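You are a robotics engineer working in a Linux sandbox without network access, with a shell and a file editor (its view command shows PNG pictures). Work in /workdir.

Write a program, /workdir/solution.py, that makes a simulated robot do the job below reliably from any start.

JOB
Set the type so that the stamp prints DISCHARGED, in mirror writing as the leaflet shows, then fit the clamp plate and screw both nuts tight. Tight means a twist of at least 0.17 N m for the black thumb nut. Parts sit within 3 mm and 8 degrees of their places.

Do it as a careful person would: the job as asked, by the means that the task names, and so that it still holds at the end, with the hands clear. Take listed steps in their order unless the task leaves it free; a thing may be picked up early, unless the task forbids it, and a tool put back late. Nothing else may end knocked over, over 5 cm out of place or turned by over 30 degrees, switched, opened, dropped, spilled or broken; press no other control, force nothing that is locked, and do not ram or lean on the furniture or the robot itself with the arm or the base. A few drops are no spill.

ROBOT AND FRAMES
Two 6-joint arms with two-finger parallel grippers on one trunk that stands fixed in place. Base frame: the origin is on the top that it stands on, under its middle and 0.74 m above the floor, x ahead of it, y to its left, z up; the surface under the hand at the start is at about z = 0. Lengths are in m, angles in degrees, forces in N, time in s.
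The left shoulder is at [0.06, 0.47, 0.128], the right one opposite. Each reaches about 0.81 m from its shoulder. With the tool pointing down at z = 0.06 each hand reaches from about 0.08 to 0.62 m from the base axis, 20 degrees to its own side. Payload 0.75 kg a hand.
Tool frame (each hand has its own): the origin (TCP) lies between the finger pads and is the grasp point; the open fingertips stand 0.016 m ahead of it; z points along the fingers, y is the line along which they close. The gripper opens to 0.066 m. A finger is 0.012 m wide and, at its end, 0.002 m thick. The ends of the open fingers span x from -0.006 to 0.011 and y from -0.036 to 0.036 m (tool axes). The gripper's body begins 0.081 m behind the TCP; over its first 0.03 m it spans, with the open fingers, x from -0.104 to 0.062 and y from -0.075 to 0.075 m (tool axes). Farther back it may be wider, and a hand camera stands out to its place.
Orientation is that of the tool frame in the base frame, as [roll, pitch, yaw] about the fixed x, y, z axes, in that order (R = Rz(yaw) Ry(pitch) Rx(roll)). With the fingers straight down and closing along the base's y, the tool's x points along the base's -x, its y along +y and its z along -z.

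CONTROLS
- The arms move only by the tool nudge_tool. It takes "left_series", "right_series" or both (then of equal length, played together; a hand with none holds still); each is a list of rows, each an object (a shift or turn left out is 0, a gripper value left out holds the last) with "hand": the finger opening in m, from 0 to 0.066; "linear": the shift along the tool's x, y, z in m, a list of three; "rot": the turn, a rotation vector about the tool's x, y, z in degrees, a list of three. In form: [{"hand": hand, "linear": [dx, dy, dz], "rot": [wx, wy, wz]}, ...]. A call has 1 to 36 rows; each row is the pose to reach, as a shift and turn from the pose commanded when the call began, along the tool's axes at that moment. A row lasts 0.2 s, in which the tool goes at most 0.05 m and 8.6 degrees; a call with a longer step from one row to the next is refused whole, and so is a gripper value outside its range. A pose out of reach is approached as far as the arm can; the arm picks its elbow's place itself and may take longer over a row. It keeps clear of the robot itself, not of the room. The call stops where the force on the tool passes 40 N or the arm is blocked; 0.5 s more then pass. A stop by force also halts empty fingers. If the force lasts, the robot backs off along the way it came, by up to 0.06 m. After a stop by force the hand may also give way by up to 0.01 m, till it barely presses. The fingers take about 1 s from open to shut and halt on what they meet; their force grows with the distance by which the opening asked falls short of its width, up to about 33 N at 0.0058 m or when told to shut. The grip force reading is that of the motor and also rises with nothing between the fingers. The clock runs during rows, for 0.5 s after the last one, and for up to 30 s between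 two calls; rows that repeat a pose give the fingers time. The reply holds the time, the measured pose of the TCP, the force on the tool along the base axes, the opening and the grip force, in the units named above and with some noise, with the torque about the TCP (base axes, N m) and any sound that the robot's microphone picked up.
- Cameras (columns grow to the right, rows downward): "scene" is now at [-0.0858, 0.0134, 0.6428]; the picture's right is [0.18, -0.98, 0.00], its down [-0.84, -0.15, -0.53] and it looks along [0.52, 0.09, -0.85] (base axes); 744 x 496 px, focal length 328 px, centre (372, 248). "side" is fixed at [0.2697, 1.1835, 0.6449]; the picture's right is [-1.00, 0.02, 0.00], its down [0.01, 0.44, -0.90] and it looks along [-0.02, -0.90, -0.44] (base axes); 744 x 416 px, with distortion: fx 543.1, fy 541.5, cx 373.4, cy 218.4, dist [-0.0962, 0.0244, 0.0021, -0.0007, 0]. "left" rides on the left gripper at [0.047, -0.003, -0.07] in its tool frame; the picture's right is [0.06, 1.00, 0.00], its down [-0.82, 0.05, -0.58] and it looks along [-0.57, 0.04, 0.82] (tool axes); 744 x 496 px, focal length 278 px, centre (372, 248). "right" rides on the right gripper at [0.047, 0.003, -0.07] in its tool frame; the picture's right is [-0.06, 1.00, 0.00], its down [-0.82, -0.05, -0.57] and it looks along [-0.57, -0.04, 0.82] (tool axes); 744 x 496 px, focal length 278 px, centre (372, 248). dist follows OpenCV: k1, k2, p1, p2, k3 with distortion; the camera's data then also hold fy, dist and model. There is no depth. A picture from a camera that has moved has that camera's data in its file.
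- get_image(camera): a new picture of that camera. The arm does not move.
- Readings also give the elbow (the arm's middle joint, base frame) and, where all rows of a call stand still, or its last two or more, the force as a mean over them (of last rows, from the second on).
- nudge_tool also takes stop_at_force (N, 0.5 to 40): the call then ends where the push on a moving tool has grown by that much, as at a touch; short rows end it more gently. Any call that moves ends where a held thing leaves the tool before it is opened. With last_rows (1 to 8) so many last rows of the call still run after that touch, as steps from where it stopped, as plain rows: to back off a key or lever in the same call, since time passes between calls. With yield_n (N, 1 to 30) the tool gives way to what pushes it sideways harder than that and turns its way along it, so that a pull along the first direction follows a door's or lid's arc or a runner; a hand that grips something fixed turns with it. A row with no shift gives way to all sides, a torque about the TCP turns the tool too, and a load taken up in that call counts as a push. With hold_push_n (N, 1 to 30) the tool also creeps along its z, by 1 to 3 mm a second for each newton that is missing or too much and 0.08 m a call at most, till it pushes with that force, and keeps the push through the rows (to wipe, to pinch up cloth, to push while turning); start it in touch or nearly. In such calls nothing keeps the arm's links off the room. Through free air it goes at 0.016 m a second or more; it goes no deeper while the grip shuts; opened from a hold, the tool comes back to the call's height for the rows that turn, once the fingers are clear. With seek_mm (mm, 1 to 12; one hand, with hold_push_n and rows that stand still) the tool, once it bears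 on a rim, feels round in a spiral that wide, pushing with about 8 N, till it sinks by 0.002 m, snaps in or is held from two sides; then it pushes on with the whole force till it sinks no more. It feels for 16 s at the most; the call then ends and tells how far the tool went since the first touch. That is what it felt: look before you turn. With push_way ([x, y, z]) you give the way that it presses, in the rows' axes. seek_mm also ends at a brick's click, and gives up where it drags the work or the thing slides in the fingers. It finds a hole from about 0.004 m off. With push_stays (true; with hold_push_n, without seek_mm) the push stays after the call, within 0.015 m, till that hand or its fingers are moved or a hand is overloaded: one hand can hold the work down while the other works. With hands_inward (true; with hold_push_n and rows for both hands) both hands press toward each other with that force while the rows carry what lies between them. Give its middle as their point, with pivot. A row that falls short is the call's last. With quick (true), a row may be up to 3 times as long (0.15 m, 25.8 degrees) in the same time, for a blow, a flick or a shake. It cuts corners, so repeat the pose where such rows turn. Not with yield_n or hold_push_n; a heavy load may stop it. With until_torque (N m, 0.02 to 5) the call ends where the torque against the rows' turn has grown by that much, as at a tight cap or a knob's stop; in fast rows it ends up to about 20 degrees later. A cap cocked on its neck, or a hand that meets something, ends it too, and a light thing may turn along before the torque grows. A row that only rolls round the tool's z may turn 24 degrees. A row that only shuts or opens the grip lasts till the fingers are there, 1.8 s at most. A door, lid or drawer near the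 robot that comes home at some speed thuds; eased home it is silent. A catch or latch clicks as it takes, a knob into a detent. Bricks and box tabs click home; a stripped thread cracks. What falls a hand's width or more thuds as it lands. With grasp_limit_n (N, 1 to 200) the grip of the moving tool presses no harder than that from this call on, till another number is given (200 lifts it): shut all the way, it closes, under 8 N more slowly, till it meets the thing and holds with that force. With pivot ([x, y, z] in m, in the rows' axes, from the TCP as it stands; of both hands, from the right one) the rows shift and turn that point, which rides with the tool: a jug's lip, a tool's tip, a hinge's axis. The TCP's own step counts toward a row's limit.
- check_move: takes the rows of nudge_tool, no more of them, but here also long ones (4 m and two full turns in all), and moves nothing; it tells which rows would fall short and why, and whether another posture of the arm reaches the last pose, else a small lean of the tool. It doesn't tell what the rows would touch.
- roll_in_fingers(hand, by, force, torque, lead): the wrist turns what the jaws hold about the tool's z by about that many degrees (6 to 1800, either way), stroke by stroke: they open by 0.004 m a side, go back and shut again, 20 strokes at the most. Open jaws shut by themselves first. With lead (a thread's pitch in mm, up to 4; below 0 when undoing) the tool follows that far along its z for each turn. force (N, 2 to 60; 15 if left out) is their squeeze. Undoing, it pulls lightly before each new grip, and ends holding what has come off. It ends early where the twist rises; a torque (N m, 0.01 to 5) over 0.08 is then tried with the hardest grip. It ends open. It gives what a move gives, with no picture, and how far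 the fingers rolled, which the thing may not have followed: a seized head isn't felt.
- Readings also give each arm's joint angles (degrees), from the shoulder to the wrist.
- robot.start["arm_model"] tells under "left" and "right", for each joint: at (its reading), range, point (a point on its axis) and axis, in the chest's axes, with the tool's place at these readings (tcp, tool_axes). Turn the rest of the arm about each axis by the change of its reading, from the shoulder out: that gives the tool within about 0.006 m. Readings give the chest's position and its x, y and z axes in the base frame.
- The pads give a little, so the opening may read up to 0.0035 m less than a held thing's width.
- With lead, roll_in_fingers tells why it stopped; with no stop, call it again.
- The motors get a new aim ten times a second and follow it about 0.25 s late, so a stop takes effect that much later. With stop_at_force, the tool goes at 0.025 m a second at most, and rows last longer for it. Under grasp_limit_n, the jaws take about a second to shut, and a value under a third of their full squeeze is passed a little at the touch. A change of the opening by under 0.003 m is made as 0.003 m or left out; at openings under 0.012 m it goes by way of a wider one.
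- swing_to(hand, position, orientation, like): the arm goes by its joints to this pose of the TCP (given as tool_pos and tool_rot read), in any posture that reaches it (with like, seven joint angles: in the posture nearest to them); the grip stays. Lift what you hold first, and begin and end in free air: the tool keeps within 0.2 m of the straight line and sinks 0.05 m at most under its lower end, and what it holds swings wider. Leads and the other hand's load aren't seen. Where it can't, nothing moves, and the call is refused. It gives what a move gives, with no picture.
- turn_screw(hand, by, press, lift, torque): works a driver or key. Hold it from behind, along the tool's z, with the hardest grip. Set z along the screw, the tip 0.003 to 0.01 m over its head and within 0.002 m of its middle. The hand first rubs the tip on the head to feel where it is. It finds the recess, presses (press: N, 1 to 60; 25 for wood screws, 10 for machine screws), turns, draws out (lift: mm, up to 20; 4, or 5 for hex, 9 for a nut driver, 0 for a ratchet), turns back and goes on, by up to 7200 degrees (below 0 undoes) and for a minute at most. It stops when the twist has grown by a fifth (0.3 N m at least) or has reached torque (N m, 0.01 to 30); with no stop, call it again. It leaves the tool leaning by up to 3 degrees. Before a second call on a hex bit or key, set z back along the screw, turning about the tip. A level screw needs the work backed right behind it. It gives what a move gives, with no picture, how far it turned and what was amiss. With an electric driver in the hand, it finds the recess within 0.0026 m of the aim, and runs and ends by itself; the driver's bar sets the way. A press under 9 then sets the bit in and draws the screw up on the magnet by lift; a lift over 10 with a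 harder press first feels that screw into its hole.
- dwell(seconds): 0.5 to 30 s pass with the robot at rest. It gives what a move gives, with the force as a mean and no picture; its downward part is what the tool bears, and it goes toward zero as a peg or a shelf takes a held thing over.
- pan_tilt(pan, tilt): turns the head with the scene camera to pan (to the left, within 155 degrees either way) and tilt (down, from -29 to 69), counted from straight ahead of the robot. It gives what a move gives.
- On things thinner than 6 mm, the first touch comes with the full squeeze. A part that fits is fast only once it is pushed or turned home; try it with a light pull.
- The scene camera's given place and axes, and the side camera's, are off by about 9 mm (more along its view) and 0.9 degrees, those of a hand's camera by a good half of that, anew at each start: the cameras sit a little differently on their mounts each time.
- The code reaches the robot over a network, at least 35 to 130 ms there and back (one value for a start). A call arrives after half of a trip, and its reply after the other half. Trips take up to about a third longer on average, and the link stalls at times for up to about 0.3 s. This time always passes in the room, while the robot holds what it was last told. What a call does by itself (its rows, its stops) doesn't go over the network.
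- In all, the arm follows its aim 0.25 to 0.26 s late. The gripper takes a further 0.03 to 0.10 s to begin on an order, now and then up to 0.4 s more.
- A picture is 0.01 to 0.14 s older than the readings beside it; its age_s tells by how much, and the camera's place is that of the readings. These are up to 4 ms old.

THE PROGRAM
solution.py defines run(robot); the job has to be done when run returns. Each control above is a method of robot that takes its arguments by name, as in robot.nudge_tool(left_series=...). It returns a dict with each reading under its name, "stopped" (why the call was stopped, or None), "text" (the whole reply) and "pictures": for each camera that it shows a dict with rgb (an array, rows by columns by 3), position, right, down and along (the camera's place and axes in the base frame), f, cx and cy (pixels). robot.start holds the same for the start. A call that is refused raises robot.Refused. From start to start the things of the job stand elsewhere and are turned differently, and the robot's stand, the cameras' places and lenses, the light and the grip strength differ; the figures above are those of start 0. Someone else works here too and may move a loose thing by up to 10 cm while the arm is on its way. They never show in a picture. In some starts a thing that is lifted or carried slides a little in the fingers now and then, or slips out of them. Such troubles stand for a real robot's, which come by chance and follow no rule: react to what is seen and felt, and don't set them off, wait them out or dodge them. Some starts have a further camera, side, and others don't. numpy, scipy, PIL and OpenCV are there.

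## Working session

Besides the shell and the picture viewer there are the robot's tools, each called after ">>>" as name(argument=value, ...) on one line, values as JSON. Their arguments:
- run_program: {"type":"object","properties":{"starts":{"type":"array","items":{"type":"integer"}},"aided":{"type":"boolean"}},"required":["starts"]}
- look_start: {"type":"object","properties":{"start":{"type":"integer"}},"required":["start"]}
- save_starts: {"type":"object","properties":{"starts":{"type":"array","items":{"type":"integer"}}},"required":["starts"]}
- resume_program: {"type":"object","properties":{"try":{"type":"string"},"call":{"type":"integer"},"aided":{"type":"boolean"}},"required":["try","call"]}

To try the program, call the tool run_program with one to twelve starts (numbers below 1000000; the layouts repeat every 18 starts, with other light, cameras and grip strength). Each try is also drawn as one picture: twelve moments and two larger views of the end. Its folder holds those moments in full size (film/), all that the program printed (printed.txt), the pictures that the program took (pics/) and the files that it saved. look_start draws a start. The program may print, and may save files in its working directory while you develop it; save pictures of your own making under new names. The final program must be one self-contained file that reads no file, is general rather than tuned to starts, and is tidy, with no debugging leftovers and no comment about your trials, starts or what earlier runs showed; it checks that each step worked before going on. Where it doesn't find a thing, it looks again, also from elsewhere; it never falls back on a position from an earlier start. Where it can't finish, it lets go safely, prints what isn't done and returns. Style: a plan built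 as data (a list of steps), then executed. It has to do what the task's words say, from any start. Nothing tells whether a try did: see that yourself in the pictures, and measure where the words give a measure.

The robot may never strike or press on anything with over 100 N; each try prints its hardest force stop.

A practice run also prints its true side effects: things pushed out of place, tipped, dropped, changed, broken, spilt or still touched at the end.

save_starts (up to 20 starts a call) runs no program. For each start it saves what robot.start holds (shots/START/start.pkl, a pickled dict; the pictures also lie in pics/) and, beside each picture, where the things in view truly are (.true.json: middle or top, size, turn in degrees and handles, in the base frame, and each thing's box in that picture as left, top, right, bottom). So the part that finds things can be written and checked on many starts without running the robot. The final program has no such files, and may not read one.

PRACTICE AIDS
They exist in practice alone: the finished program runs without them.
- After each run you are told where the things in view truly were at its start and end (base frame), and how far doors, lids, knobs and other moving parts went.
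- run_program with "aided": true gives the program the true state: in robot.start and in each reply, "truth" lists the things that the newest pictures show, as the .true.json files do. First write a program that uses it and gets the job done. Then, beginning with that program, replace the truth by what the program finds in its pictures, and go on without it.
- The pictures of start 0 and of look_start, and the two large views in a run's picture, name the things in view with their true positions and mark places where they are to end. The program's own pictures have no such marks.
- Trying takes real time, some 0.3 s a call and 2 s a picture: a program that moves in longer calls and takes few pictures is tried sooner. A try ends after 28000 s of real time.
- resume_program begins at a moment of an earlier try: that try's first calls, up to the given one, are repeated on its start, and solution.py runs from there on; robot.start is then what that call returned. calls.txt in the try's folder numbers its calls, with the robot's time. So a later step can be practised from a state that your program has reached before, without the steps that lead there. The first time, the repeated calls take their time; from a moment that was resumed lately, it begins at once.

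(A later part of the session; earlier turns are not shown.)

```bash
cd /workdir && cat parts/c_arm.py
```

```text
# ---------------------------------------------------------------- one arm

JOINTS = [0, 1, 3, 4, 5, 6]
CAMERA_NOISE = spread((0.4, 0.4, 0.6), (0.2, 0.2, 0.12))
JOINT_NOISE = np.radians([0.12, 0.2, 0.2, 0.15, 0.15, 0.2])
TRAVEL_Z = 150.0
POST_SLANT, POST_SOCKET_Z = 0.15, 38.0


class Arm:
    """An arm with its camera. The true tool pose is base @ chain(readings + offsets)."""

    def __init__(self, robot, side):
        self.robot, self.side = robot, side
        model, chest = robot.start["arm_model"][side], np.array(robot.start["chest position"])
        self.rest = np.radians(model["at"])[JOINTS]
        self.limits = np.radians(model["range"])[JOINTS].T
        self.pivots = 1000 * (np.array(model["point"])[JOINTS] + chest)
        self.axes = np.array([axis / norm(axis) for axis in np.array(model["axis"])[JOINTS]])
        self.rest_pose = frame(1000 * (model["tcp"] + chest), model["tool_axes"])
        self.base, self.offsets = np.eye(4), np.zeros(6)
        self.handedness = np.sign(self.chain(self.rest)[1][5, 5])
        self.read(robot.start)
        picture = robot.start["pictures"][side]
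        camera = frame(1000 * np.array(picture["position"]), [picture[k] for k in ("right", "down", "along")])
        self.mount = inv(self.chain(self.q)[0]) @ camera
        self.mount_prior = self.mount, inv(spread(6, 0.7))
        self.base_prior = self.base
        self.sightings = []
        self.lag, self.known_reach = np.zeros((2, 6)), {}
        self.lose_command()

    # kinematics

    def chain(self, q):
        """The tool pose for these joint angles, and each joint's twist in the tool frame."""
        pose, twists = np.eye(4), []
        for axis, pivot, angle in zip(self.axes, self.pivots, q - self.rest):
            direction = pose[:3, :3] @ axis
            twists.append(np.r_[skew(apply(pose, pivot)) @ direction, direction])
            joint = exp6(np.r_[0, 0, 0, axis * angle])
            joint[:3, 3] = pivot - joint[:3, :3] @ pivot
            pose = pose @ joint
        pose = pose @ self.rest_pose
        return pose, adjoint(inv(pose)) @ np.transpose(twists)

    def unchain(self, pose, q):
        """The joint angles near q for a tool pose, or None."""
        for _ in range(25):
            reached, jacobian = self.chain(q)
            step = np.linalg.lstsq(jacobian, log6(inv(reached) @ pose), rcond=None)[0]
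            q = q + step * min(1.0, 0.4 / (abs(step).max() + 1e-12))
            if abs(step).max() < 1e-5:
                return q
        return None

    def tool_at(self, q):
        return self.base @ self.chain(q + self.offsets)[0]

    @property
    def tool(self):
        return self.tool_at(self.q)

    @property
    def shoulder(self):
        return apply(self.base, self.pivots[1])

    def solve(self, pose, margin=4.0):
        """The joint readings for a tool pose with the elbow up and bent, or None."""
        local = inv(self.base) @ pose
        way = local[:3, 3] - 200 * local[:3, 2] - self.pivots[1]
        if norm(way) > 598:
            return None
        seed = np.array([np.arctan2(way[1], way[0]) * self.axes[0, 2], 0.3, 1.4, 0, 1.3, 0])
        seed[5] = log6(inv(self.chain(seed)[0]) @ local)[5] * self.handedness
        q = self.unchain(local, seed)
        if q is None:
            return None
        q = wrap(q - self.offsets, 2 * np.pi)
        inside = (q > self.limits[0] + np.radians(margin)) & (q < self.limits[1] - np.radians(margin))
        return q if inside.all() and abs(q[3]) < 1.9 and q[4] > 0.2 else None

    def joints_for(self, pose):
        q = self.solve(pose, margin=-1)
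        if q is None:
            raise Failed(f"a pose is out of the {self.side} arm's reach")
        return q

    # moving

    def read(self, reply):
        def reading(name):
            return np.array(reply[f"{self.side}_{name}"], float)

        pose = shift(*1000 * reading("tool_pos"))
        pose[:3, :3] = Rotation.from_euler("xyz", reading("tool_rot"), degrees=True).as_matrix()
        angles = np.radians(reading("joint angles"))[JOINTS]
        finer = self.unchain(pose, angles)
        self.q = finer if finer is not None and abs(finer - angles).max() < 0.01 else angles
        self.opening = 1000 * float(reading("gripper_width"))
        self.force = self.base[:3, :3] @ reading("wrist_force")
        return reply

    def aim_for(self, q, ways=0):
        """The command that brings the joints to q against weight and friction, each moving up (1) or down (-1)."""
        reach = norm((self.chain(q)[0][:3, 3] - self.pivots[1])[:2]) / 1000
        hang = np.radians([0, 2.3 * reach - 0.1, 0.55, 0, 0, 0]) + self.lag.mean(0)
        friction = np.radians([0.3, 0.1 + 1.4 * reach, 0.5, 0.18, 0.2, 0.38]) + (self.lag[0] - self.lag[1]) / 2
        return np.clip(q - hang + ways * np.maximum(friction, 0), self.limits[0] + 0.01, self.limits[1] - 0.01)

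    def synchronise(self):
        """Commands the last aim outright, in free air, so that the rows' origin is known."""
        orientation = Rotation.from_matrix(self.command[:3, :3]).as_euler("xyz", degrees=True)
        try:
            self.read(self.robot.swing_to(hand=self.side, position=(self.command[:3, 3] / 1000).tolist(),
                                          orientation=orientation.tolist(),
                                          like=np.insert(np.degrees(self.aim), 2, 0).tolist()))
            self.adrift = False
        except self.robot.Refused:
            pass

    def lose_command(self):
        """Guesses the commanded pose after a call in which the robot chose it."""
        self.aim = self.aim_for(self.q)
        self.command, self.adrift = self.chain(self.aim)[0], True

    def relax(self):
        """Ends a push, so that the tool stays where it is when it lets go."""
        self.lose_command()
        self.synchronise()

    def rows(self, aims):
        rows, last = [], np.zeros(3)
        for aim in aims:
            step = log6(inv(self.command) @ self.chain(aim)[0])
            other_way = step[3:] * (1 - 2 * np.pi / (norm(step[3:]) + 1e-9))
            last = min(step[3:], other_way, key=lambda rotation: norm(rotation - last))
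            rows.append({"linear": (step[:3] / 1000).tolist(), "rot": np.degrees(last).tolist()})
        return rows

    def play(self, aims, opening=None, **options):
        """Sends joint commands as rows. Gives why the robot stopped, or None."""
        for first in range(0, len(aims), 36):
            rows = self.rows(aims[first:first + 36])
            if opening is not None:
                rows[0]["hand"] = float(np.clip(opening, 0, 66)) / 1000
            stopped = self.read(self.robot.nudge_tool(**{f"{self.side}_series": rows}, **options))["stopped"]
            self.aim = aims[first:first + 36][-1]
            self.command = self.chain(self.aim)[0]
            if stopped or "hold_push_n" in options:
                self.lose_command()
                return stopped
        return None

    def path(self, start, end, step):
        """Joint readings from start to end, the tool going evenly in height and in distance from the shoulder."""
        first, last = self.tool_at(start), self.tool_at(end)
        ends = np.array([first[:3, 3], last[:3, 3]]) - self.shoulder
        radii = norm(ends[:, :2], axis=1)
        bearings = np.unwrap(np.arctan2(ends[:, 1], ends[:, 0]))
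        length = norm([np.diff(radii), np.diff(ends[:, 2]), np.diff(bearings) * radii.max()])
        rotation = log6(inv(first) @ last) * (0, 0, 0, 1, 1, 1)
        direct = norm(rotation) < 1.4 and abs(end - start)[5] < 2.6
        swing = norm(rotation) if direct else abs(end - start)[[0, 3, 5]].sum()
        count = int(max(length / step, swing / np.radians(min(step, 6)))) + 1
        readings = [start]
        for share in np.arange(1, count + 1) / count:
            q = start + (end - start) * share
            radius, bearing, height = (np.interp(share, (0, 1), v) for v in (radii, bearings, ends[:, 2]))
            pose = first @ exp6(rotation * share) if direct else self.tool_at(q)
            pose[:3, 3] = self.shoulder + (radius * np.cos(bearing), radius * np.sin(bearing), height)
            exact = self.unchain(inv(self.base) @ pose, readings[-1] + self.offsets)
            readings.append(q if exact is None else exact - self.offsets)
        return readings[1:]

    def follow(self, readings, opening=None, **options):
        """Leads the joints through these readings, each commanded ahead by its friction."""
        aims = [self.aim_for(q, np.clip((q - before) * len(readings) / np.radians(0.08), -1, 1))
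                for before, q in zip([self.q] + readings, readings)]
        if opening is not None:
            aims += aims[-1:] * (2 + int(abs(opening - self.opening) / 12) - len(aims))
        return self.play(aims, opening, **options)

    def route(self, poses, step):
        readings = [self.q]
        for pose in poses:
            readings += self.path(readings[-1], self.joints_for(pose), step)
        return readings[1:]

    def move(self, *poses, step=25.0, opening=None):
        """Moves through free air, through each of the poses."""
        readings = [self.q] + self.route(poses, step)
        stopped = self.follow(readings[1:], opening)
        if stopped or norm(self.tool[:3, 3] - poses[-1][:3, 3]) > 20:
            self.lose_command()
            raise Failed(f"the {self.side} arm did not get through: {stopped}")
        if self.adrift:
            self.synchronise()
        else:
            self.learn_lag(readings[-1], readings[-1] - readings[-2], 0.15)

    def lift(self, height=45):
        self.move(shift(z=height) @ self.tool, step=8)

    def learn_lag(self, goal, change, rate):
        """Follows load and friction by where the joints came to rest, on their way down and on their way up."""
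        share = np.array([change < 0, change > 0]) + 0.4 * np.array([change > 0, change < 0])
        step = rate * share * (abs(change) > 2e-4) * np.clip(self.q - goal, -0.02, 0.02)
        self.lag = np.clip(self.lag + step, -0.01, 0.01)

    def lower(self, pose, step=3.0, force=14):
        """Moves slowly to a pose at which something may be touched. Gives how far above it the tool is."""
        self.follow(self.route([pose], step), stop_at_force=force)
        return self.tool[2, 3] - pose[2, 3]

    def sink(self, z):
        """Lowers the tool to this height straight from where it rests. Gives how far above it the tool is."""
        return self.lower(shift(z=z - self.tool[2, 3]) @ self.tool, step=2)

    def touch(self, z):
        """Lowers the tool till its load bears on something at about this height. Gives how far above it that is."""
        pose = shift(z=z - self.tool[2, 3]) @ self.tool
        for depth in (2, 3.5, 5, 6.5, 8):
            if self.lower(shift(z=-depth) @ pose, step=2, force=10) > 2.6 or self.adrift or self.force[2] > 6:
                break
        return self.tool[2, 3] - z

    @property
    def downward(self):
        """Straight down in the axes of the next rows."""
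        return (inv(self.base @ self.command)[:3, :3] @ -UP).tolist()

    def wipe(self, pose, push):
        """Moves to a pose while pushing down."""
        self.follow(self.route([pose], 2), hold_push_n=push, push_way=self.downward)
        self.relax()

    def seek(self, width, push):
        """Feels round in a spiral, pushing down. Gives whether the held part sank nearby or could not be moved."""
        before = self.tool
        self.play([self.aim] * 3, hold_push_n=push, seek_mm=width, push_way=self.downward)
        way = (self.tool - before)[:3, 3]
        self.relax()
        return norm(way[:2]) < (width + 1.5 if way[2] < -1.3 else 1.5)

    def over(self, pose):
        """A reachable pose above this one, high enough to pass over everything, with the tool hanging straighter."""
        tilt, outward = np.cross(pose[:3, 2], (0, 0, -1)), np.cross(pose[:3, 3] - self.shoulder, (0, 0, 1))
        straighten = tilt / (norm(tilt) + 1e-9) * (180 - lean(pose))
        shares = (1, 0.7, 0.35, 0) if lean(pose) < 155 else (0, 1)
        for stretch, share, roll in itertools.product((0, 8, 16), shares, (0, 12, -12, 30, -30)):
            leaning = turn(*outward / norm(outward) * stretch) @ turn(*straighten * share)
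            rotation = leaning @ shift(*-pose[:3, 3]) @ pose @ turn(z=roll)
            above = shift(*pose[:2, 3], max(pose[2, 3], TRAVEL_Z)) @ rotation
            if self.solve(above, margin=1) is not None:
                return above
        return None

    def clear_of_robot(self, pose):
        """Whether the gripper keeps its distance from the arm's own foot and from the scene camera's post."""
        body = apply(inv(self.base) @ pose, BODY_POINTS)
        fingers = apply(inv(self.base) @ pose, np.vstack([finger_points(0), finger_points(40)]))
        from_foot = np.hypot(norm((body - self.pivots[1])[:, :2], axis=1), 2 * np.maximum(body[:, 2] - 90, 0))
        from_post = norm(body[:, :2] + body[:, 2:] * (POST_SLANT, 0), axis=1)
        from_socket = norm(fingers[abs(fingers[:, 2] - POST_SOCKET_Z) < 12, :2], axis=1)
        return (from_foot.min() > 94 and from_post.min() > 40 and (from_socket > 69).all()
                and norm((pose[:3, 3] - self.shoulder)[:2]) > 125)

    def reaches(self, pose):
        """Whether the tool can come down to this pose from above."""
        key = (pose[:3] * (50, 50, 50, 0.5)).round().astype(int).tobytes()
        if key not in self.known_reach:
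            self.known_reach[key] = (self.clear_of_robot(pose) and self.solve(pose) is not None
                                     and self.solve(shift(z=55) @ pose, 2) is not None and self.over(pose) is not None)
        return self.known_reach[key]

    def vias(self, pose):
        """The poses by which the tool gets to this one."""
        here = self.tool
        if apart(here, pose) < 30:
            return [pose]
        overs = [self.over(end) for end in (here, pose)]
        return [above for above in overs if above is not None] + [pose]

    def travel(self, pose, opening=None):
        self.move(*self.vias(pose), opening=opening)

    def allows(self, *poses):
        """Whether the robot would go there by way of these poses without coming too near itself."""
        if not all(map(self.clear_of_robot, poses)):
            return False
        readings = self.route(self.vias(poses[0]), 40)
        readings = readings[::1 + len(readings) // 28] + [self.joints_for(pose) for pose in poses]
        rows = self.rows([self.aim_for(q) for q in readings])
        return "every row is in reach" in self.robot.check_move(**{f"{self.side}_series": rows})["text"]

    def settle(self, pose, mm=(0.5, 0.5, 1.0), degrees=1.0, point=(0, 0, 0), tries=8):
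        """Brings a point of the tool within these tolerances of where the pose has it, moving few joints."""
        weights = 1 / np.sqrt(np.diag(spread(mm, degrees)))
        goal = pose @ shift(*point)
        for attempt in range(tries + 1):
            error = weights * log6(inv(self.tool @ shift(*point)) @ goal)
            if abs(error).max() < 1 or attempt == tries:
                return abs(error).max() < 1
            if attempt > 1 and self.tool[2, 3] > pose[2, 3] + 6:
                raise Failed(f"something is in the {self.side} hand's way")
            jacobian = weights[:, None] * (adjoint(inv(shift(*point))) @ self.chain(self.q + self.offsets)[1])
            choices = []
            for moving in list(itertools.product((False, True), repeat=6))[1:]:
                part = jacobian * moving
                change = np.linalg.lstsq(part, error, rcond=1e-6)[0]
                choices.append((norm(error - part @ change) ** 2 + 0.2 * norm(part * JOINT_NOISE) ** 2, change))
            change = min(choices, key=lambda choice: choice[0])[1]
            wanted = self.q + change
            if self.play([self.aim_for(wanted, np.sign(np.round(change, 6)))] * 2):
                raise Failed(f"the {self.side} arm was stopped")
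            self.learn_lag(wanted, change, 0.3)

    def grip(self, opening, **options):
        """Moves only the fingers."""
        self.play([self.aim] * 4, opening, **options)
        return self.opening

    def roll(self, q):
        """The last joint's angle in degrees, counted about the tool's z."""
        return np.degrees(q[5]) * self.handedness

    def twist(self, roll, step=8.4, **options):
        """Turns the last joint alone to this roll. Gives why the robot stopped, or None."""
        degrees = roll - self.roll(self.q)
        change, count = np.eye(6)[5] * np.radians(degrees) * self.handedness, int(abs(degrees) / step) + 1
        return self.play([self.aim + change * k / count for k in range(1, count + 1)], **options)

    # looking

    def snap(self):
        picture = self.robot.get_image(camera=self.side)["pictures"][self.side]
        view = View(picture["rgb"], picture["f"], self.tool @ self.mount)
        view.q, view.opening = self.q, self.opening
        return view

    def place(self, view, parts=(), lost=False):
        """Masks the fingers and corrects the view's pose, and the calibration, by the board's edges."""
        tool = self.tool_at(view.q)
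        view.pose = tool @ self.mount
        for s in (1, -1):
            view.cover(view.project(apply(tool, (FINGER_SHADE + np.array([0, view.opening / 2, 0])) * (1, s, 1))))
        carry = adjoint(view.pose)
        if lost:
            board, view.score, information = lock_board(view)
        else:
            jacobian = self.camera_jacobian(view.q)[1]
            doubt = carry @ (jacobian @ self.covariance @ jacobian.T + CAMERA_NOISE) @ carry.T
            board, view.score, information = fit([(BOARD, view.without(parts))], np.eye(4), 2 * doubt,
                                                 WIDE if len(self.sightings) < 8 else NEAR)
        if view.score > 0.5:
            view.pose = inv(board) @ view.pose
            information = inv(inv(carry.T @ information @ carry + 1e-4 * np.eye(6)) + CAMERA_NOISE)
            self.sightings.append((view.q, view.pose, information))
            self.calibrate()
        view.tool = view.pose @ inv(self.mount)
        return view

    def camera_jacobian(self, q):
        """The camera's pose and its twists for changes of the base, the joint offsets and the mount."""
        pose, twists = self.chain(q + self.offsets)
        jacobian = np.c_[adjoint(inv(pose @ self.mount)), adjoint(inv(self.mount)) @ twists, np.eye(6)]
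        return self.base @ pose @ self.mount, jacobian

    def calibrate(self):
        """Fits base, joint offsets and camera mount to all camera poses that were measured."""
        prior, self.known_reach = np.zeros((18, 18)), {}
        prior[:6, :6], prior[12:, 12:] = inv(spread((20, 20, 8), (0.7, 0.7, 1.5))), self.mount_prior[1]
        prior[6:12, 6:12] = np.eye(6) / np.radians(2.5) ** 2
        for lenience in (1e6, 1e4, 400, 50, 12, 12) if len(self.sightings) < 10 else (12,):
            total = prior.copy()
            pull = prior @ np.r_[log6(inv(self.base) @ self.base_prior), -self.offsets,
                                 log6(inv(self.mount) @ self.mount_prior[0])]
            for q, camera, information in self.sightings[:30] + self.sightings[30:][-60:]:
                model, jacobian = self.camera_jacobian(q)
                miss = log6(inv(model) @ camera)
                weighted = jacobian.T @ information / (1 + miss @ information @ miss / lenience)
                total += weighted @ jacobian
                pull += weighted @ miss
            self.covariance = inv(total)
            change = self.covariance @ pull
            self.base, self.mount = self.base @ exp6(change[:6]), self.mount @ exp6(change[12:])
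            self.offsets = self.offsets + change[6:12]

    def between_jaws(self, view):
        """The view in the tool frame, with all that lies between the jaws in sight."""
        inner = copy.copy(view)
        inner.pose, inner.free, inner.edge_maps = self.mount, view.free.copy(), {}
        room = list(itertools.product((-14, 14), (-view.opening / 2 - 1.5, view.opening / 2 + 1.5), (-8, 40)))
        cv2.fillConvexPoly(inner.free, cv2.convexHull(inner.project(room).astype(np.int32)), 1)
        return inner

    def see_fingers(self, views):
        """Measures the camera's mount by the fingers' dark outline in pictures with one opening."""
        brightest = np.max([view.rgb for view in views], 0)
        outline = View(np.minimum(brightest.mean(2, keepdims=True), 130).repeat(3, 2), views[0].focal, self.mount)
        fingers, across = finger_solid(views[0].opening), np.arange(-16, 16.1, 0.6)
        guesses = [scan(fingers, outline, np.eye(4), self.mount @ shifts(across, across, depth) @ inv(self.mount))[1]
                   for depth in range(-27, 28, 3)]
        carry = adjoint(self.mount)
        doubt = carry @ spread(6, 0.7) @ carry.T
        fits = [fit([(fingers, outline)], guess, doubt, WIDE, np.eye(4)) for guess in guesses]
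        tool, score, information = max(fits, key=lambda found: found[1])
        if score > 0.7:
            self.mount = inv(tool) @ self.mount
            self.mount_prior = self.mount, carry.T @ information @ carry + inv(spread(6, 0.7))
        return score > 0.7
```

```bash
cd /workdir && cat parts/d_find.py
```

```text
# ---------------------------------------------------------------- finding the loose parts

def arc(u, v, wide, high, start, end):
    angles = np.radians(np.linspace(start, end, 18))
    return list(zip(u + wide * np.cos(angles), v + high * np.sin(angles)))


# The strokes of the raised letters as (y, x) in a slug's frame: its origin under the foot, x to the letter's top.
STROKES = {
    "A": [[(-3.6, -5.6), (0, 5.6), (3.6, -5.6)], [(-2.3, -2.2), (2.3, -2.2)]],
    "C": [arc(0, 0, 3.6, 5.6, 42, 318)],
    "D": [[(-3.6, -5.6), (-3.6, 5.6), *arc(-0.5, 0, 4.1, 5.6, 90, -90), (-3.6, -5.6)]],
    "E": [[(3.6, 5.6), (-3.6, 5.6), (-3.6, -5.6), (3.6, -5.6)], [(-3.6, 0), (2.2, 0)]],
    "G": [[*arc(0, 0, 3.6, 5.6, 42, 352), (0.5, -0.8)]],
    "H": [[(-3.6, -5.6), (-3.6, 5.6)], [(3.6, -5.6), (3.6, 5.6)], [(-3.6, 0), (3.6, 0)]],
    "I": [[(0, -5.6), (0, 5.6)], [(-2.2, 5.6), (2.2, 5.6)], [(-2.2, -5.6), (2.2, -5.6)]],
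    "N": [[(-3.6, -5.6), (-3.6, 5.6), (3.6, -5.6), (3.6, 5.6)]],
    "R": [[(-3.6, -5.6), (-3.6, 5.6), *arc(0.4, 2.6, 3.2, 3, 90, -90), (-3.6, -0.4)], [(0, -0.4), (3.6, -5.6)]],
    "S": [[*arc(0, 2.8, 3.6, 2.8, 20, 270), *arc(0, -2.8, 3.6, 2.8, 90, -160)]],
    "T": [[(-3.6, 5.6), (3.6, 5.6)], [(0, 5.6), (0, -5.6)]],
}
SYMMETRIC = "HINS"
LETTER_Z = 29.0

SLUG = Solid([box((-11, 11), (-5.5, 5.5), (0, 8)), box((-8, 8), (-5.5, 5.5), (8, 27.5))], step=1.5)
ROUGH_SLUG = Solid(SLUG.boxes, step=4)
NUT_WIDTH, NUT_HEIGHT, NUT_BOSS = 24.0, 12.5, 3.5
NUT = Solid([box((-x, x), (-y, y), (NUT_BOSS, NUT_HEIGHT), 0) for x, y, *_ in ring(0, 0, 0, 12.1, 24)[1:6]]
            + [box((-x, x), (-y, y), (0, NUT_BOSS), 0) for x, y, *_ in ring(0, 0, 0, 7.9)[1:3]],
            [ring(0, 0, NUT_HEIGHT, 12.2, 40), ring(0, 0, NUT_BOSS, 12.2, 40), ring(0, 0, 0, 8, 28),
             ring(0, 0, NUT_HEIGHT, 3.6)])
PLATE = Solid([box((s * 9, s * 19), (-68.5, 68.5), (0, 5)) for s in (1, -1)]
              + [box((-19, 19), (s * 68.5, s * 110), (0, 5)) for s in (1, -1)],
              [ring(0, s * STUD_Y, 5, 3.3) for s in (1, -1)])
SOLIDS = {"slug": SLUG, "nut": NUT, "plate": PLATE}
HOLDER_HULL = np.array(list(itertools.product((-19, 19), (-112, 112), (60, 80))))
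HOLDER_RED_EDGE = [(20, 111, 66), (20, -111, 66), (-20, -111, 66), (-20, 111, 66)]

# The poses in which a part that is not upright rests on level ground.
ON_SIDE, ON_EDGE = shift(z=5.5) @ turn(x=90) @ shift(z=-14), shift(z=10) @ turn(y=98.7) @ shift(z=-14)
ON_LETTER = shift(z=30) @ turn(x=180)
ON_RIM, UPSIDE_DOWN = shift(z=12.2) @ turn(x=90) @ shift(z=-8), shift(z=NUT_HEIGHT) @ turn(x=180)
RESTS = {"slug": [rest @ turn(z=spin) for rest in (ON_SIDE, ON_EDGE) for spin in (0, 180)],
         "nut": [ON_RIM @ turn(z=spin) for spin in range(0, 360, 45)]}
PLATE_HOME = shift(110, 0, 18)
# The levels on which parts are looked for, each with its ranges in x and y.
GROUNDS = [(BOARD_TOP, (-145, 185), (-360, 360)), (0, (-320, 290), (-520, 520)), (23, (70, 150), (-130, 130)),
           (SLOT_FLOOR, (-40, 40), (-130, 130)), (SLOT_RIM, (-40, 40), (-100, 100))]


def lettered_slug(letter):
    """A slug's solid with the edges of its raised letter."""
    middle = np.vstack([line((a[1], a[0], 0), (b[1], b[0], 0), int(4 * norm(np.subtract(a, b))) + 1)
                        for stroke in STROKES[letter] for a, b in zip(stroke, stroke[1:])
                        if norm(np.subtract(a, b)) > 0.01])
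    aside = np.c_[np.cross(middle[::5, 3:], (0, 0, 1)), 0 * middle[::5, 3:]]
    outline = np.vstack([middle[::5] + aside, middle[::5] - aside])
    outline = outline[norm(outline[:, None, :3] - middle[:, :3], axis=2).min(1) > 0.9]
    core = [box((x - 0.65, x + 0.65), (y - 0.65, y + 0.65), (27.5, 30), 0) for x, y in middle[::4, :2]]
    return Solid([*SLUG.boxes, *core], [outline + (0, 0, z, 0, 0, 0) for z in (27.6, 30)], step=1.5)


class Part:
    """A loose part where it was last seen."""

    def __init__(self, kind, pose, letter=None):
        self.kind, self.pose, self.letter, self.solid = kind, pose, letter, SOLIDS[kind]
        self.score, self.fitted = 0.0, False

    def at(self, pose):
        return Part(self.kind, pose, self.letter)

    @property
    def corners(self):
        return apply(self.pose, [c for b in self.solid.boxes for c in itertools.product(b[0:6:3], b[1:6:3], b[2:6:3])])

    @property
    def middle(self):
        return apply(self.pose, (0, 0, self.solid.boxes[:, 5].max() / 2))

    @property
    def upright(self):
        return lean(self.pose) < 20

    @property
    def level(self):
        """This part without its lean."""
        pose = turn(z=heading(self.pose))
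        return self.at(shift(*self.middle - self.at(pose).middle) @ pose)


def on_board(x, y, margin=0.0):
    return BOARD_X[0] + margin < x < BOARD_X[1] - margin and abs(y) < BOARD_Y - margin


def can_rest(x, y, ground):
    """Whether a part's middle can be at this place with a ground of this height under it."""
    if ground > 60:
        return abs(x) < 18 and (abs(y) < 78 if ground > SLOT_FLOOR else abs(y) < 112)
    if ground:
        return on_board(x, y, -4)
    return not on_board(x, y, -2) and not (x > 175 and abs(y) < 190)


def redness(view):
    red, green, blue = np.moveaxis(cv2.GaussianBlur(view.rgb.astype(np.float32), (0, 0), 0.5), 2, 0)
    return np.maximum((red - green - 1.5 * abs(green - blue)) / (red + 25), 0)


def top_view(views, x, y, z, scale):
    """The level z within the ranges x and y as seen from straight above, pieced together from the nearest views."""
    size = np.round(scale * np.r_[np.ptp(x), np.ptp(y)]).astype(int)
    xs, ys = ((np.arange(n) - (n - 1) / 2) / scale for n in size)
    xs, ys = np.float32(np.mean(x) + xs), np.float32(np.mean(y) - ys)
    to_board = np.array([[1 / scale, 0, xs[0]], [0, -1 / scale, ys[0]], [0, 0, z], [0, 0, 1]])
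    total, weights = np.zeros((size[1], size[0], 4), np.float32), np.zeros(size[::-1], np.float32)
    for view in views:
        if view.layers is None:
            view.layers = np.dstack([view.rgb.astype(np.float32), redness(view)])
        usable = np.pad(view.free[1:-1, 1:-1], 1)
        if z < 60:
            cv2.fillConvexPoly(usable, cv2.convexHull(view.project(HOLDER_HULL).astype(np.int32)), 0)
        lens = np.c_[view.focal * np.eye(3, 2), np.r_[(view.size - 1) / 2, 1]]
        warp = lens @ inv(view.pose)[:3] @ to_board
        layers, weight = (cv2.warpPerspective(a, warp, size, flags=cv2.INTER_LINEAR | cv2.WARP_INVERSE_MAP)
                          for a in (view.layers, np.minimum(cv2.distanceTransform(usable, cv2.DIST_L2, 3), 12)))
        eye = np.float32(view.pose[:3, 3])
        nearness = 4e4 / ((xs - eye[0]) ** 2 + (ys[:, None] - eye[1]) ** 2 + (eye[2] - np.float32(z)) ** 2)
        ahead = warp[2, 0] * np.arange(size[0]) + warp[2, 1] * np.arange(size[1])[:, None] + warp[2, 2] > 0
        weight *= weight * nearness ** 4 * ahead
        total += layers * weight[..., None]
        weights += weight
    total /= weights[..., None] + 1e-9
    top = View(total[..., :3], 1e4 * scale, shift(np.mean(x), np.mean(y), z + 1e4) @ turn(x=180))
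    top.free = cv2.erode(np.uint8(weights > 0.01), np.ones((5, 5)))
    top.layers = total
    return top


def summits(values, radius, least, count):
    """The pixels of the highest local maxima."""
    rows, columns = np.nonzero((values >= cv2.dilate(values, np.ones((2 * radius + 1,) * 2))) & (values > least))
    return np.c_[columns, rows][np.argsort(-values[rows, columns])[:count]]


def letter_template(letter, yaw):
    """A letter from above on 40 x 40 pixels of half a millimetre, with zero mean and unit norm."""
    canvas = np.zeros((160, 160), np.float32)
    for stroke in STROKES[letter]:
        points = np.array(stroke)[:, ::-1] @ turn(z=yaw)[:2, :2].T * (8, -8) + 79.5
        cv2.polylines(canvas, [np.round(points * 16).astype(np.int32)], False, 1, 17, shift=4)
    canvas = cv2.GaussianBlur(canvas, (0, 0), 4).reshape(40, 4, 40, 4).mean((1, 3)).ravel()
    return (canvas - canvas.mean()) / norm(canvas - canvas.mean())


READINGS = [(letter, yaw) for letter in STROKES for yaw in range(0, 180 if letter in SYMMETRIC else 360, 6)]
TEMPLATES = np.array([letter_template(*reading) for reading in READINGS])


def read_letter(views, x, y, z, reach=4):
    """The letter near this point: the slug's pose, the letter, how well it fits and its lead over other readings."""
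    span = np.array([-10 - reach, 10 + reach])
    red = top_view(views, x + span, y + span, z, 2).layers[..., 3]
    windows = np.lib.stride_tricks.sliding_window_view(red, (40, 40))
    windows = windows.reshape(-1, 1600) - windows.mean((2, 3)).reshape(-1, 1)
    matches = windows @ TEMPLATES.T / np.sqrt((windows ** 2).sum(1, keepdims=True) + 0.1)
    window, best = np.unravel_index(matches.argmax(), matches.shape)
    letter, yaw = READINGS[best]
    rivals = [k for k, (other, turned) in enumerate(READINGS)
              if other != letter or abs(wrap(turned - yaw, 180 if letter in SYMMETRIC else 360)) > 40]
    row, column = divmod(window, 4 * reach + 1)
    pose = shift(x + column / 2 - reach, y - row / 2 + reach, z - LETTER_Z) @ turn(z=yaw)
    return pose, letter, matches.max(), matches.max() - matches[:, rivals].max()


def best_views(views, point, count):
    """The nearest views that show the surroundings of a point."""
    if len(views) == 1:
        return views
    around = point + np.array([(0, 0, 0), (10, 0, 0), (-10, 0, 0), (0, 10, 0), (0, -10, 0)])
    showing = [view for view in views if view.shows(view.project(around)).sum() >= 4
               and not hidden(BOARD.boxes, view.pose[:3, 3], around[:1])[0]]
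    return sorted(showing, key=lambda view: norm(view.pose[:3, 3] - point))[:count]


def fit_resting(part, views, mm=2.0, degrees=6.0, stages=((5, 2), (3, 1), (3, 0.6)), count=3):
    """Refines the pose of a part that rests on something level."""
    carry = adjoint(inv(part.pose) @ shift(*part.middle))
    covariance = carry @ spread((mm, mm, 0.5), (0.7, 0.7, degrees)) @ carry.T
    sightings = [(part.solid, view) for view in best_views(views, part.middle, count)]
    part.pose, part.score, _ = fit(sightings, part.pose, covariance, stages)
    return part


def upright_slug(views, x, y, ground, reach=4):
    pose, letter, match, lead = read_letter(views, x, y, ground + LETTER_Z, reach)
    if match < 0.78:
        return None
    slug = fit_resting(Part("slug", pose, letter if lead > 0.035 else None), views, 0.7, 3, ((3, 1), (3, 0.6)))
    slug.score += match - 0.6
    return slug if slug.score > 0.55 else None


def outline_matches(top, solid, rest, yaws):
    """For each pixel of a top view: how well a solid's outline fits there at best, and at which yaw."""
    maps = np.pad(top.edge_map(1.3), ((0, 0), (25, 25), (25, 25)))
    (width, height), middle = top.size, top.pose[:2, 3]
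    best, turned = np.full((height, width), -1, np.float32), np.zeros((height, width), np.float32)
    blank = View(np.zeros((51, 51, 3)), top.focal, top.pose)
    for yaw in yaws:
        _, pixels, normals = blank.edges(solid, shift(*middle) @ turn(z=yaw) @ rest)
        directions = np.round(np.arctan2(normals[:, 1], normals[:, 0]) / np.pi * 8).astype(int) % 8
        total = np.zeros_like(best)
        for direction, (u, v) in zip(directions, np.round(pixels).astype(int)):
            total += maps[direction, v:v + height, u:u + width]
        total /= len(pixels)
        turned[total > best] = yaw
        best = np.maximum(best, total)
    return best, turned


def red_tip(slug, views):
    """How much redder a lying slug is at its letter's end than at its foot."""
    ends = [apply(slug.pose, list(itertools.product(range(-6, 7), (-4, -2, 0, 2, 4), (z, z + 1)))) for z in (28.5, -2)]
    differences = [0.0]
    for view in best_views(views, slug.middle, 6):
        pixels = [np.clip(view.project(end) + 0.5, 0, view.size - 1).astype(int) for end in ends]
        letter, foot = (np.percentile(view.layers[p[:, 1], p[:, 0], 3], 85) for p in pixels)
        differences.append(letter - foot)
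    return max(differences) + min(differences)


def resting_parts(views, ground, kind, rest, height):
    """The parts that rest on one ground in one way, found by their outline at this height."""
    level, x, y = ground
    top = top_view(views, x, y, level + height, 1)
    flips = (0, 180) if kind == "slug" else (0,)
    matches, turned = outline_matches(top, SOLIDS[kind], rest, range(0, 360, 10) if kind == "slug" else [0])
    places = [(top.on_level(p, level + height)[:2], turned[p[1], p[0]]) for p in summits(matches, 6, 0.1, 400)]
    for (place, yaw), flip in itertools.product([p for p in places if can_rest(*p[0], level)][:50], flips):
        part = fit_resting(Part(kind, shift(*place, level) @ turn(z=yaw + flip) @ rest), views)
        if kind == "slug" and part.score > 0.3:
            red = red_tip(part, views)
            like_fixture = level > 20 or min(norm(place - pocket) for pocket in POCKETS) < 14
            part.score += np.clip(red, -0.15, 0.1) - like_fixture * (0.25 if red < 0.12 else 0.12)
        if kind == "slug" and part.score > 0.5:
            yield part
        if kind == "nut" and part.score > 0.45:
            flipped = fit_resting(part.at(part.pose @ UPSIDE_DOWN), views)
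            part.pose = flipped.pose if flipped.score > part.score - 0.08 else part.pose
            yield part


def find_parts(views, known=()):
    """All slugs and nuts that the views show, other than the known ones."""
    found = []
    for ground in GROUNDS:
        level, x, y = ground
        top = top_view(views, x, y, level + LETTER_Z, 1)
        strokes = cv2.morphologyEx(top.layers[..., 3], cv2.MORPH_TOPHAT, np.ones((6, 6)))
        places = [top.on_level(pixel, level + LETTER_Z)[:2]
                  for pixel in summits(cv2.GaussianBlur(strokes, (0, 0), 4.5), 7, 0.012, 60)]
        found += [upright_slug(views, *place, level) for place in places if can_rest(*place, level)]
        for rest in (("slug", ON_SIDE, 11), ("slug", ON_EDGE, 18), ("nut", np.eye(4), NUT_HEIGHT)):
            found += resting_parts(views, ground, *rest)
    parts = list(known)
    for part in sorted(filter(None, found), key=lambda part: -part.score):
        gaps = [(part.middle - other.middle) * (1, 1, 0.3) for other in parts if other.kind != "plate"]
        if all(norm(gap) > (11 if part.letter and abs(gap[2]) < 1 else 16) for gap in gaps):
            parts.append(part)
    return parts[len(known):]


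def nut_seat(sign):
    return shift(0, sign * STUD_Y, PLATE_TOP)


def nuts_on_studs(views):
    """The nuts that are on a stud, however far down."""
    for sign in (1, -1):
        nuts = [fit_resting(Part("nut", shift(z=z) @ nut_seat(sign)), views, 0.7) for z in (0, 2, 4, 6, 8)]
        nut = max(nuts, key=lambda nut: nut.score)
        if nut.score > 0.35:
            nut.fitted = True
            yield nut


def brass(rgb):
    """How surely each pixel is brass, from 0 to 1. Glare counts neither way."""
    red, green, blue = np.moveaxis(rgb, 2, 0)
    return np.clip(((green - blue) / (red + 12) - 0.33) / 0.12, ColourSearch.EVEN * (green > 245), 1)


def black(rgb):
    """How surely each pixel belongs to something small and black, from 0 to 1."""
    around = cv2.morphologyEx(rgb.max(2), cv2.MORPH_CLOSE, np.ones((41, 41)))
    return np.clip((0.55 - rgb.max(2) / (around + 10)) / 0.15, 0, 1)


class ColourSearch:
    """Finds a part however it lies: points on it have its colour in all views, points round it have not."""
    EVEN = 0.23

    def __init__(self, kind, views, colour, inside, outside):
        self.kind, self.views, self.chance = kind, views, np.random.default_rng(0)
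        self.probes = np.float32(inside + outside)
        self.weights = np.r_[np.ones(len(inside)), np.full(len(outside), -0.6)] / len(inside) / max(len(views), 1)
        self.maps = [(colour(cv2.GaussianBlur(np.float32(view.rgb), (0, 0), 0.7)) - self.EVEN)
                     * np.pad(view.free[1:-1, 1:-1], 1) for view in views]

    def merits(self, poses):
        total = np.zeros(len(poses))
        for view, colour in zip(self.views, self.maps):
            to_camera = np.float32(inv(view.pose) @ poses)
            local = self.probes @ to_camera[:, :3, :3].transpose(0, 2, 1) + to_camera[:, None, :3, 3]
            pixels = np.clip(view.pixels(local) + 0.5, 0, view.size - 1).astype(int)
            total += colour[pixels[..., 1], pixels[..., 0]] @ self.weights
        return total

    def best(self, poses):
        return poses[np.argsort(-self.merits(poses))[:15]]

    def climb(self, poses, mm, degrees):
        """The best pose near these, by ever smaller jolts."""
        for scale in np.geomspace(1, 0.1, 12):
            twists = self.chance.normal(0, scale, (60, 6)) * np.sqrt(np.diag(spread(mm, degrees)))
            jolts = [np.eye(4), *map(exp6, twists * (self.chance.random((60, 6)) < 0.6))]
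            poses = self.best((poses[:, None] @ jolts).reshape(-1, 4, 4))
        return poses[0]

    def choose(self, guesses, degrees):
        """The part at the guess that its edges bear out best, or None."""
        parts = [Part(self.kind, guess) for guess in guesses]
        for part in parts:
            sightings = [(part.solid, view) for view in best_views(self.views, part.middle, 6)]
            part.pose, part.score, _ = fit(sightings, part.pose, spread(3, degrees))
        scores = np.array([part.score for part in parts])
        totals = (scores + self.merits(np.array([part.pose for part in parts]))) * (scores > 0.38)
        return parts[totals.argmax()] if totals.max() > 0.7 else None


def levelled(part, views, within):
    """The part fitted as resting upright, if it leans by less than this."""
    if part is None or lean(part.pose) > within:
        return part
    return fit_resting(part.level, views, degrees=2, count=5)


def find_plate(views):
    """The clamp plate, or None."""
    def points(xs, ys):
        return list(itertools.product(xs, ys, (2.5,)))

    search = ColourSearch("plate", views, brass,
                          points((-15, 15), range(-105, 106, 21)) + points((0,), (-107, -86, -74, 74, 86, 107)),
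                          points((-24, 24), range(-100, 101, 25)) + points((-12, 0, 12), (-115, 115))
                          + points((0,), range(-60, 61, 24)))
    moves = shifts(np.arange(-200, 241, 10), np.arange(-400, 401, 20), (12, 35, 60, 80, 100))
    rough = search.best(np.vstack([search.best(moves @ turn(z=yaw)) for yaw in range(0, 180, 10)]))
    poses = [search.climb(rough @ turn(y=roll), 8, (3, 12, 3)) for roll in (0, -35, 35, -70, 70)]
    poses = [pose if pose[2, 2] > 0 else pose @ shift(z=5) @ turn(y=180) for pose in poses]
    return levelled(search.choose([*poses, PLATE_HOME], (1.5, 8, 1.5)), views, 7)


def find_stray_nut(views, known):
    """A further nut that stands on its rim, leans or lies beside a stud, or None."""
    def points(radius, heights):
        return [(x, y, z) for z in heights for x, y, *_ in ring(0, 0, 0, radius, 8)]

    views = [view.without(part for part in known if part.kind == "nut") for view in views]
    search = ColourSearch("nut", views, black, points(10.5, (5, 11)), points(16, (8,)) + points(11.5, (-1, 16)))
    ground = shifts(np.arange(-200, 241, 5), np.arange(-450, 451, 5), 12)
    zones = [ground[(abs(ground[:, :2, 3]) > (30, 120)).any(1)],
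             *(shifts(np.arange(-15, 16, 5), s * np.arange(80, 116, 5), PLATE_TOP) for s in (1, -1))]
    tilts = [shift(z=8) @ turn(x, y) @ shift(z=-8) for x, y in ((0, 0), (180, 0), (90, 0), (-90, 0), (0, 90), (0, -90))]
    poses = [search.climb(rough @ tilt, 4, 20) for rough in map(search.best, zones) for tilt in tilts]
    beside_type = [pose for pose in poses if pose[2, 3] < 60 or abs(apply(pose, (0, 0, 8))[1]) > 76]
    return levelled(search.choose(beside_type, (8, 8, 0.1)), views, 20)


def red_spots(views, count):
    """The points over the table that are reddest in several near views."""
    reds, points = [], []
    for view in views:
        red = np.clip((redness(view) - 0.25) / 0.2, 0, 1) * np.pad(view.free[8:-8, 8:-8], 8)
        cv2.polylines(red, [view.project(HOLDER_RED_EDGE).astype(np.int32)], True, 0, 7)
        reds.append(cv2.GaussianBlur(red, (0, 0), 2.5))
        points += [view.on_level(pixel, z) for pixel in summits(reds[-1], 8, 0.02, 60)
                   if (abs(view.on_level(pixel, 0)[:2]) < (450, 560)).all() for z in range(2, 122, 2)]
    points = np.reshape(points, (-1, 3))
    points, votes, spots = points[distances(points, np.array(LEAFLET)) > 5], [], []
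    for view, red in zip(views, reds):
        column, row = np.clip(view.project(points) + 0.5, 0, view.size - 1).astype(int).T
        votes.append(np.sqrt(red[row, column]) * (norm(points - view.pose[:3, 3], axis=1) < 330))
    votes = np.sort(votes, 0)[:-1].sum(0)
    while len(spots) < count and votes.max(initial=0) > 0.1:
        spots.append(points[votes.argmax()])
        votes *= norm(points - spots[-1], axis=1) > 14
    return spots


def slug_merits(views, poses, blur):
    """How well a slug's edges lie on those in the views for each pose, or 0 where it would be inside something."""
    points, tangents, boxes = map(np.float32, (ROUGH_SLUG.points, ROUGH_SLUG.tangents, ROUGH_SLUG.boxes))
    total = np.zeros(len(poses))
    for view in views:
        to_camera = np.float32(inv(view.pose) @ poses)
        axes, origin = to_camera[:, :3, :3], to_camera[:, None, :3, 3]
        pixels, ahead = (view.pixels(p @ axes.transpose(0, 2, 1) + origin) for p in (points, points + tangents))
        du, dv = np.moveaxis(ahead - pixels, 2, 0)
        direction = np.round(np.arctan2(-du, dv) / np.pi * 8).astype(int) % 8
        nearer = (points - 0.004 * origin @ axes)[:, :, None]
        visible = ~((nearer > boxes[:, :3]) & (nearer < boxes[:, 3:6])).all(3).any(2)
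        column, row = np.moveaxis(np.clip(pixels + 0.5, 0, view.size - 1).astype(int), 2, 0)
        total += (view.edge_map(blur)[direction, row, column] * visible).sum(1) / visible.sum(1)
    room = [distances(poses[:, :3] @ (0, 0, z, 1), FIXTURES[:3]) for z in (4, 24)]
    return total * (np.min(room, 0) > 2)


def propped_slug(views, spot):
    """The slug, tilted in any way, that fits best with its letter near a spot. Many guesses climb side by side."""
    def jolts(count, mm, degrees, height):
        twists = chance.normal(0, np.sqrt(np.diag(spread(mm, degrees))), (count, 6))
        return shift(z=height) @ [np.eye(4), *map(exp6, twists)] @ shift(z=-height)

    views, chance = best_views(views, spot, 5), np.random.default_rng(0)
    if len(views) < 2:
        return None
    poses = shift(*spot) @ shift(z=-LETTER_Z) @ jolts(4000, 2.5, 200, LETTER_Z)
    poses = poses[np.argsort(-slug_merits(views, poses, 2))[:100]]
    for scale in np.geomspace(1, 0.2, 12):
        tries = (poses[:, None] @ jolts(10, 2 * scale, 10 * scale, 18)).reshape(-1, 4, 4)
        at_spot = norm(tries[:, :3] @ (0, 0, LETTER_Z, 1) - spot, axis=1) < 9
        merits = (slug_merits(views, tries, 2 if scale > 0.5 else 1) * at_spot).reshape(len(poses), -1)
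        poses = tries[np.arange(len(poses)) * merits.shape[1] + merits.argmax(1)]
    carry, slug = adjoint(shift(z=14)), Part("slug", None)
    fits = [fit([(SLUG, view) for view in views], pose, carry @ spread(2, 8) @ carry.T, FINE)[:2]
            for pose in poses[np.argsort(-merits.max(1))[:8]]]
    slug.pose, slug.score = max(fits, key=lambda found: found[1])
    return slug if slug.score > 0.48 else None


def find_stray_slug(views, known):
    """A further slug that leans on something or stands on its letter, or None."""
    def best(slugs):
        further = (slug for slug in slugs if slug and all(norm(slug.middle - part.middle) > 11 for part in known))
        return max(further, key=lambda slug: slug.score, default=None)

    known = [part for part in known if part.kind == "slug"]
    letters = [part.at(part.pose @ shift(z=2.5)) for part in known]
    return (best(propped_slug(views, spot) for spot in red_spots([view.without(letters) for view in views], 6))
            or best(slug for ground in GROUNDS[:2] for slug in resting_parts(views, ground, "slug", ON_LETTER, 30)))
```

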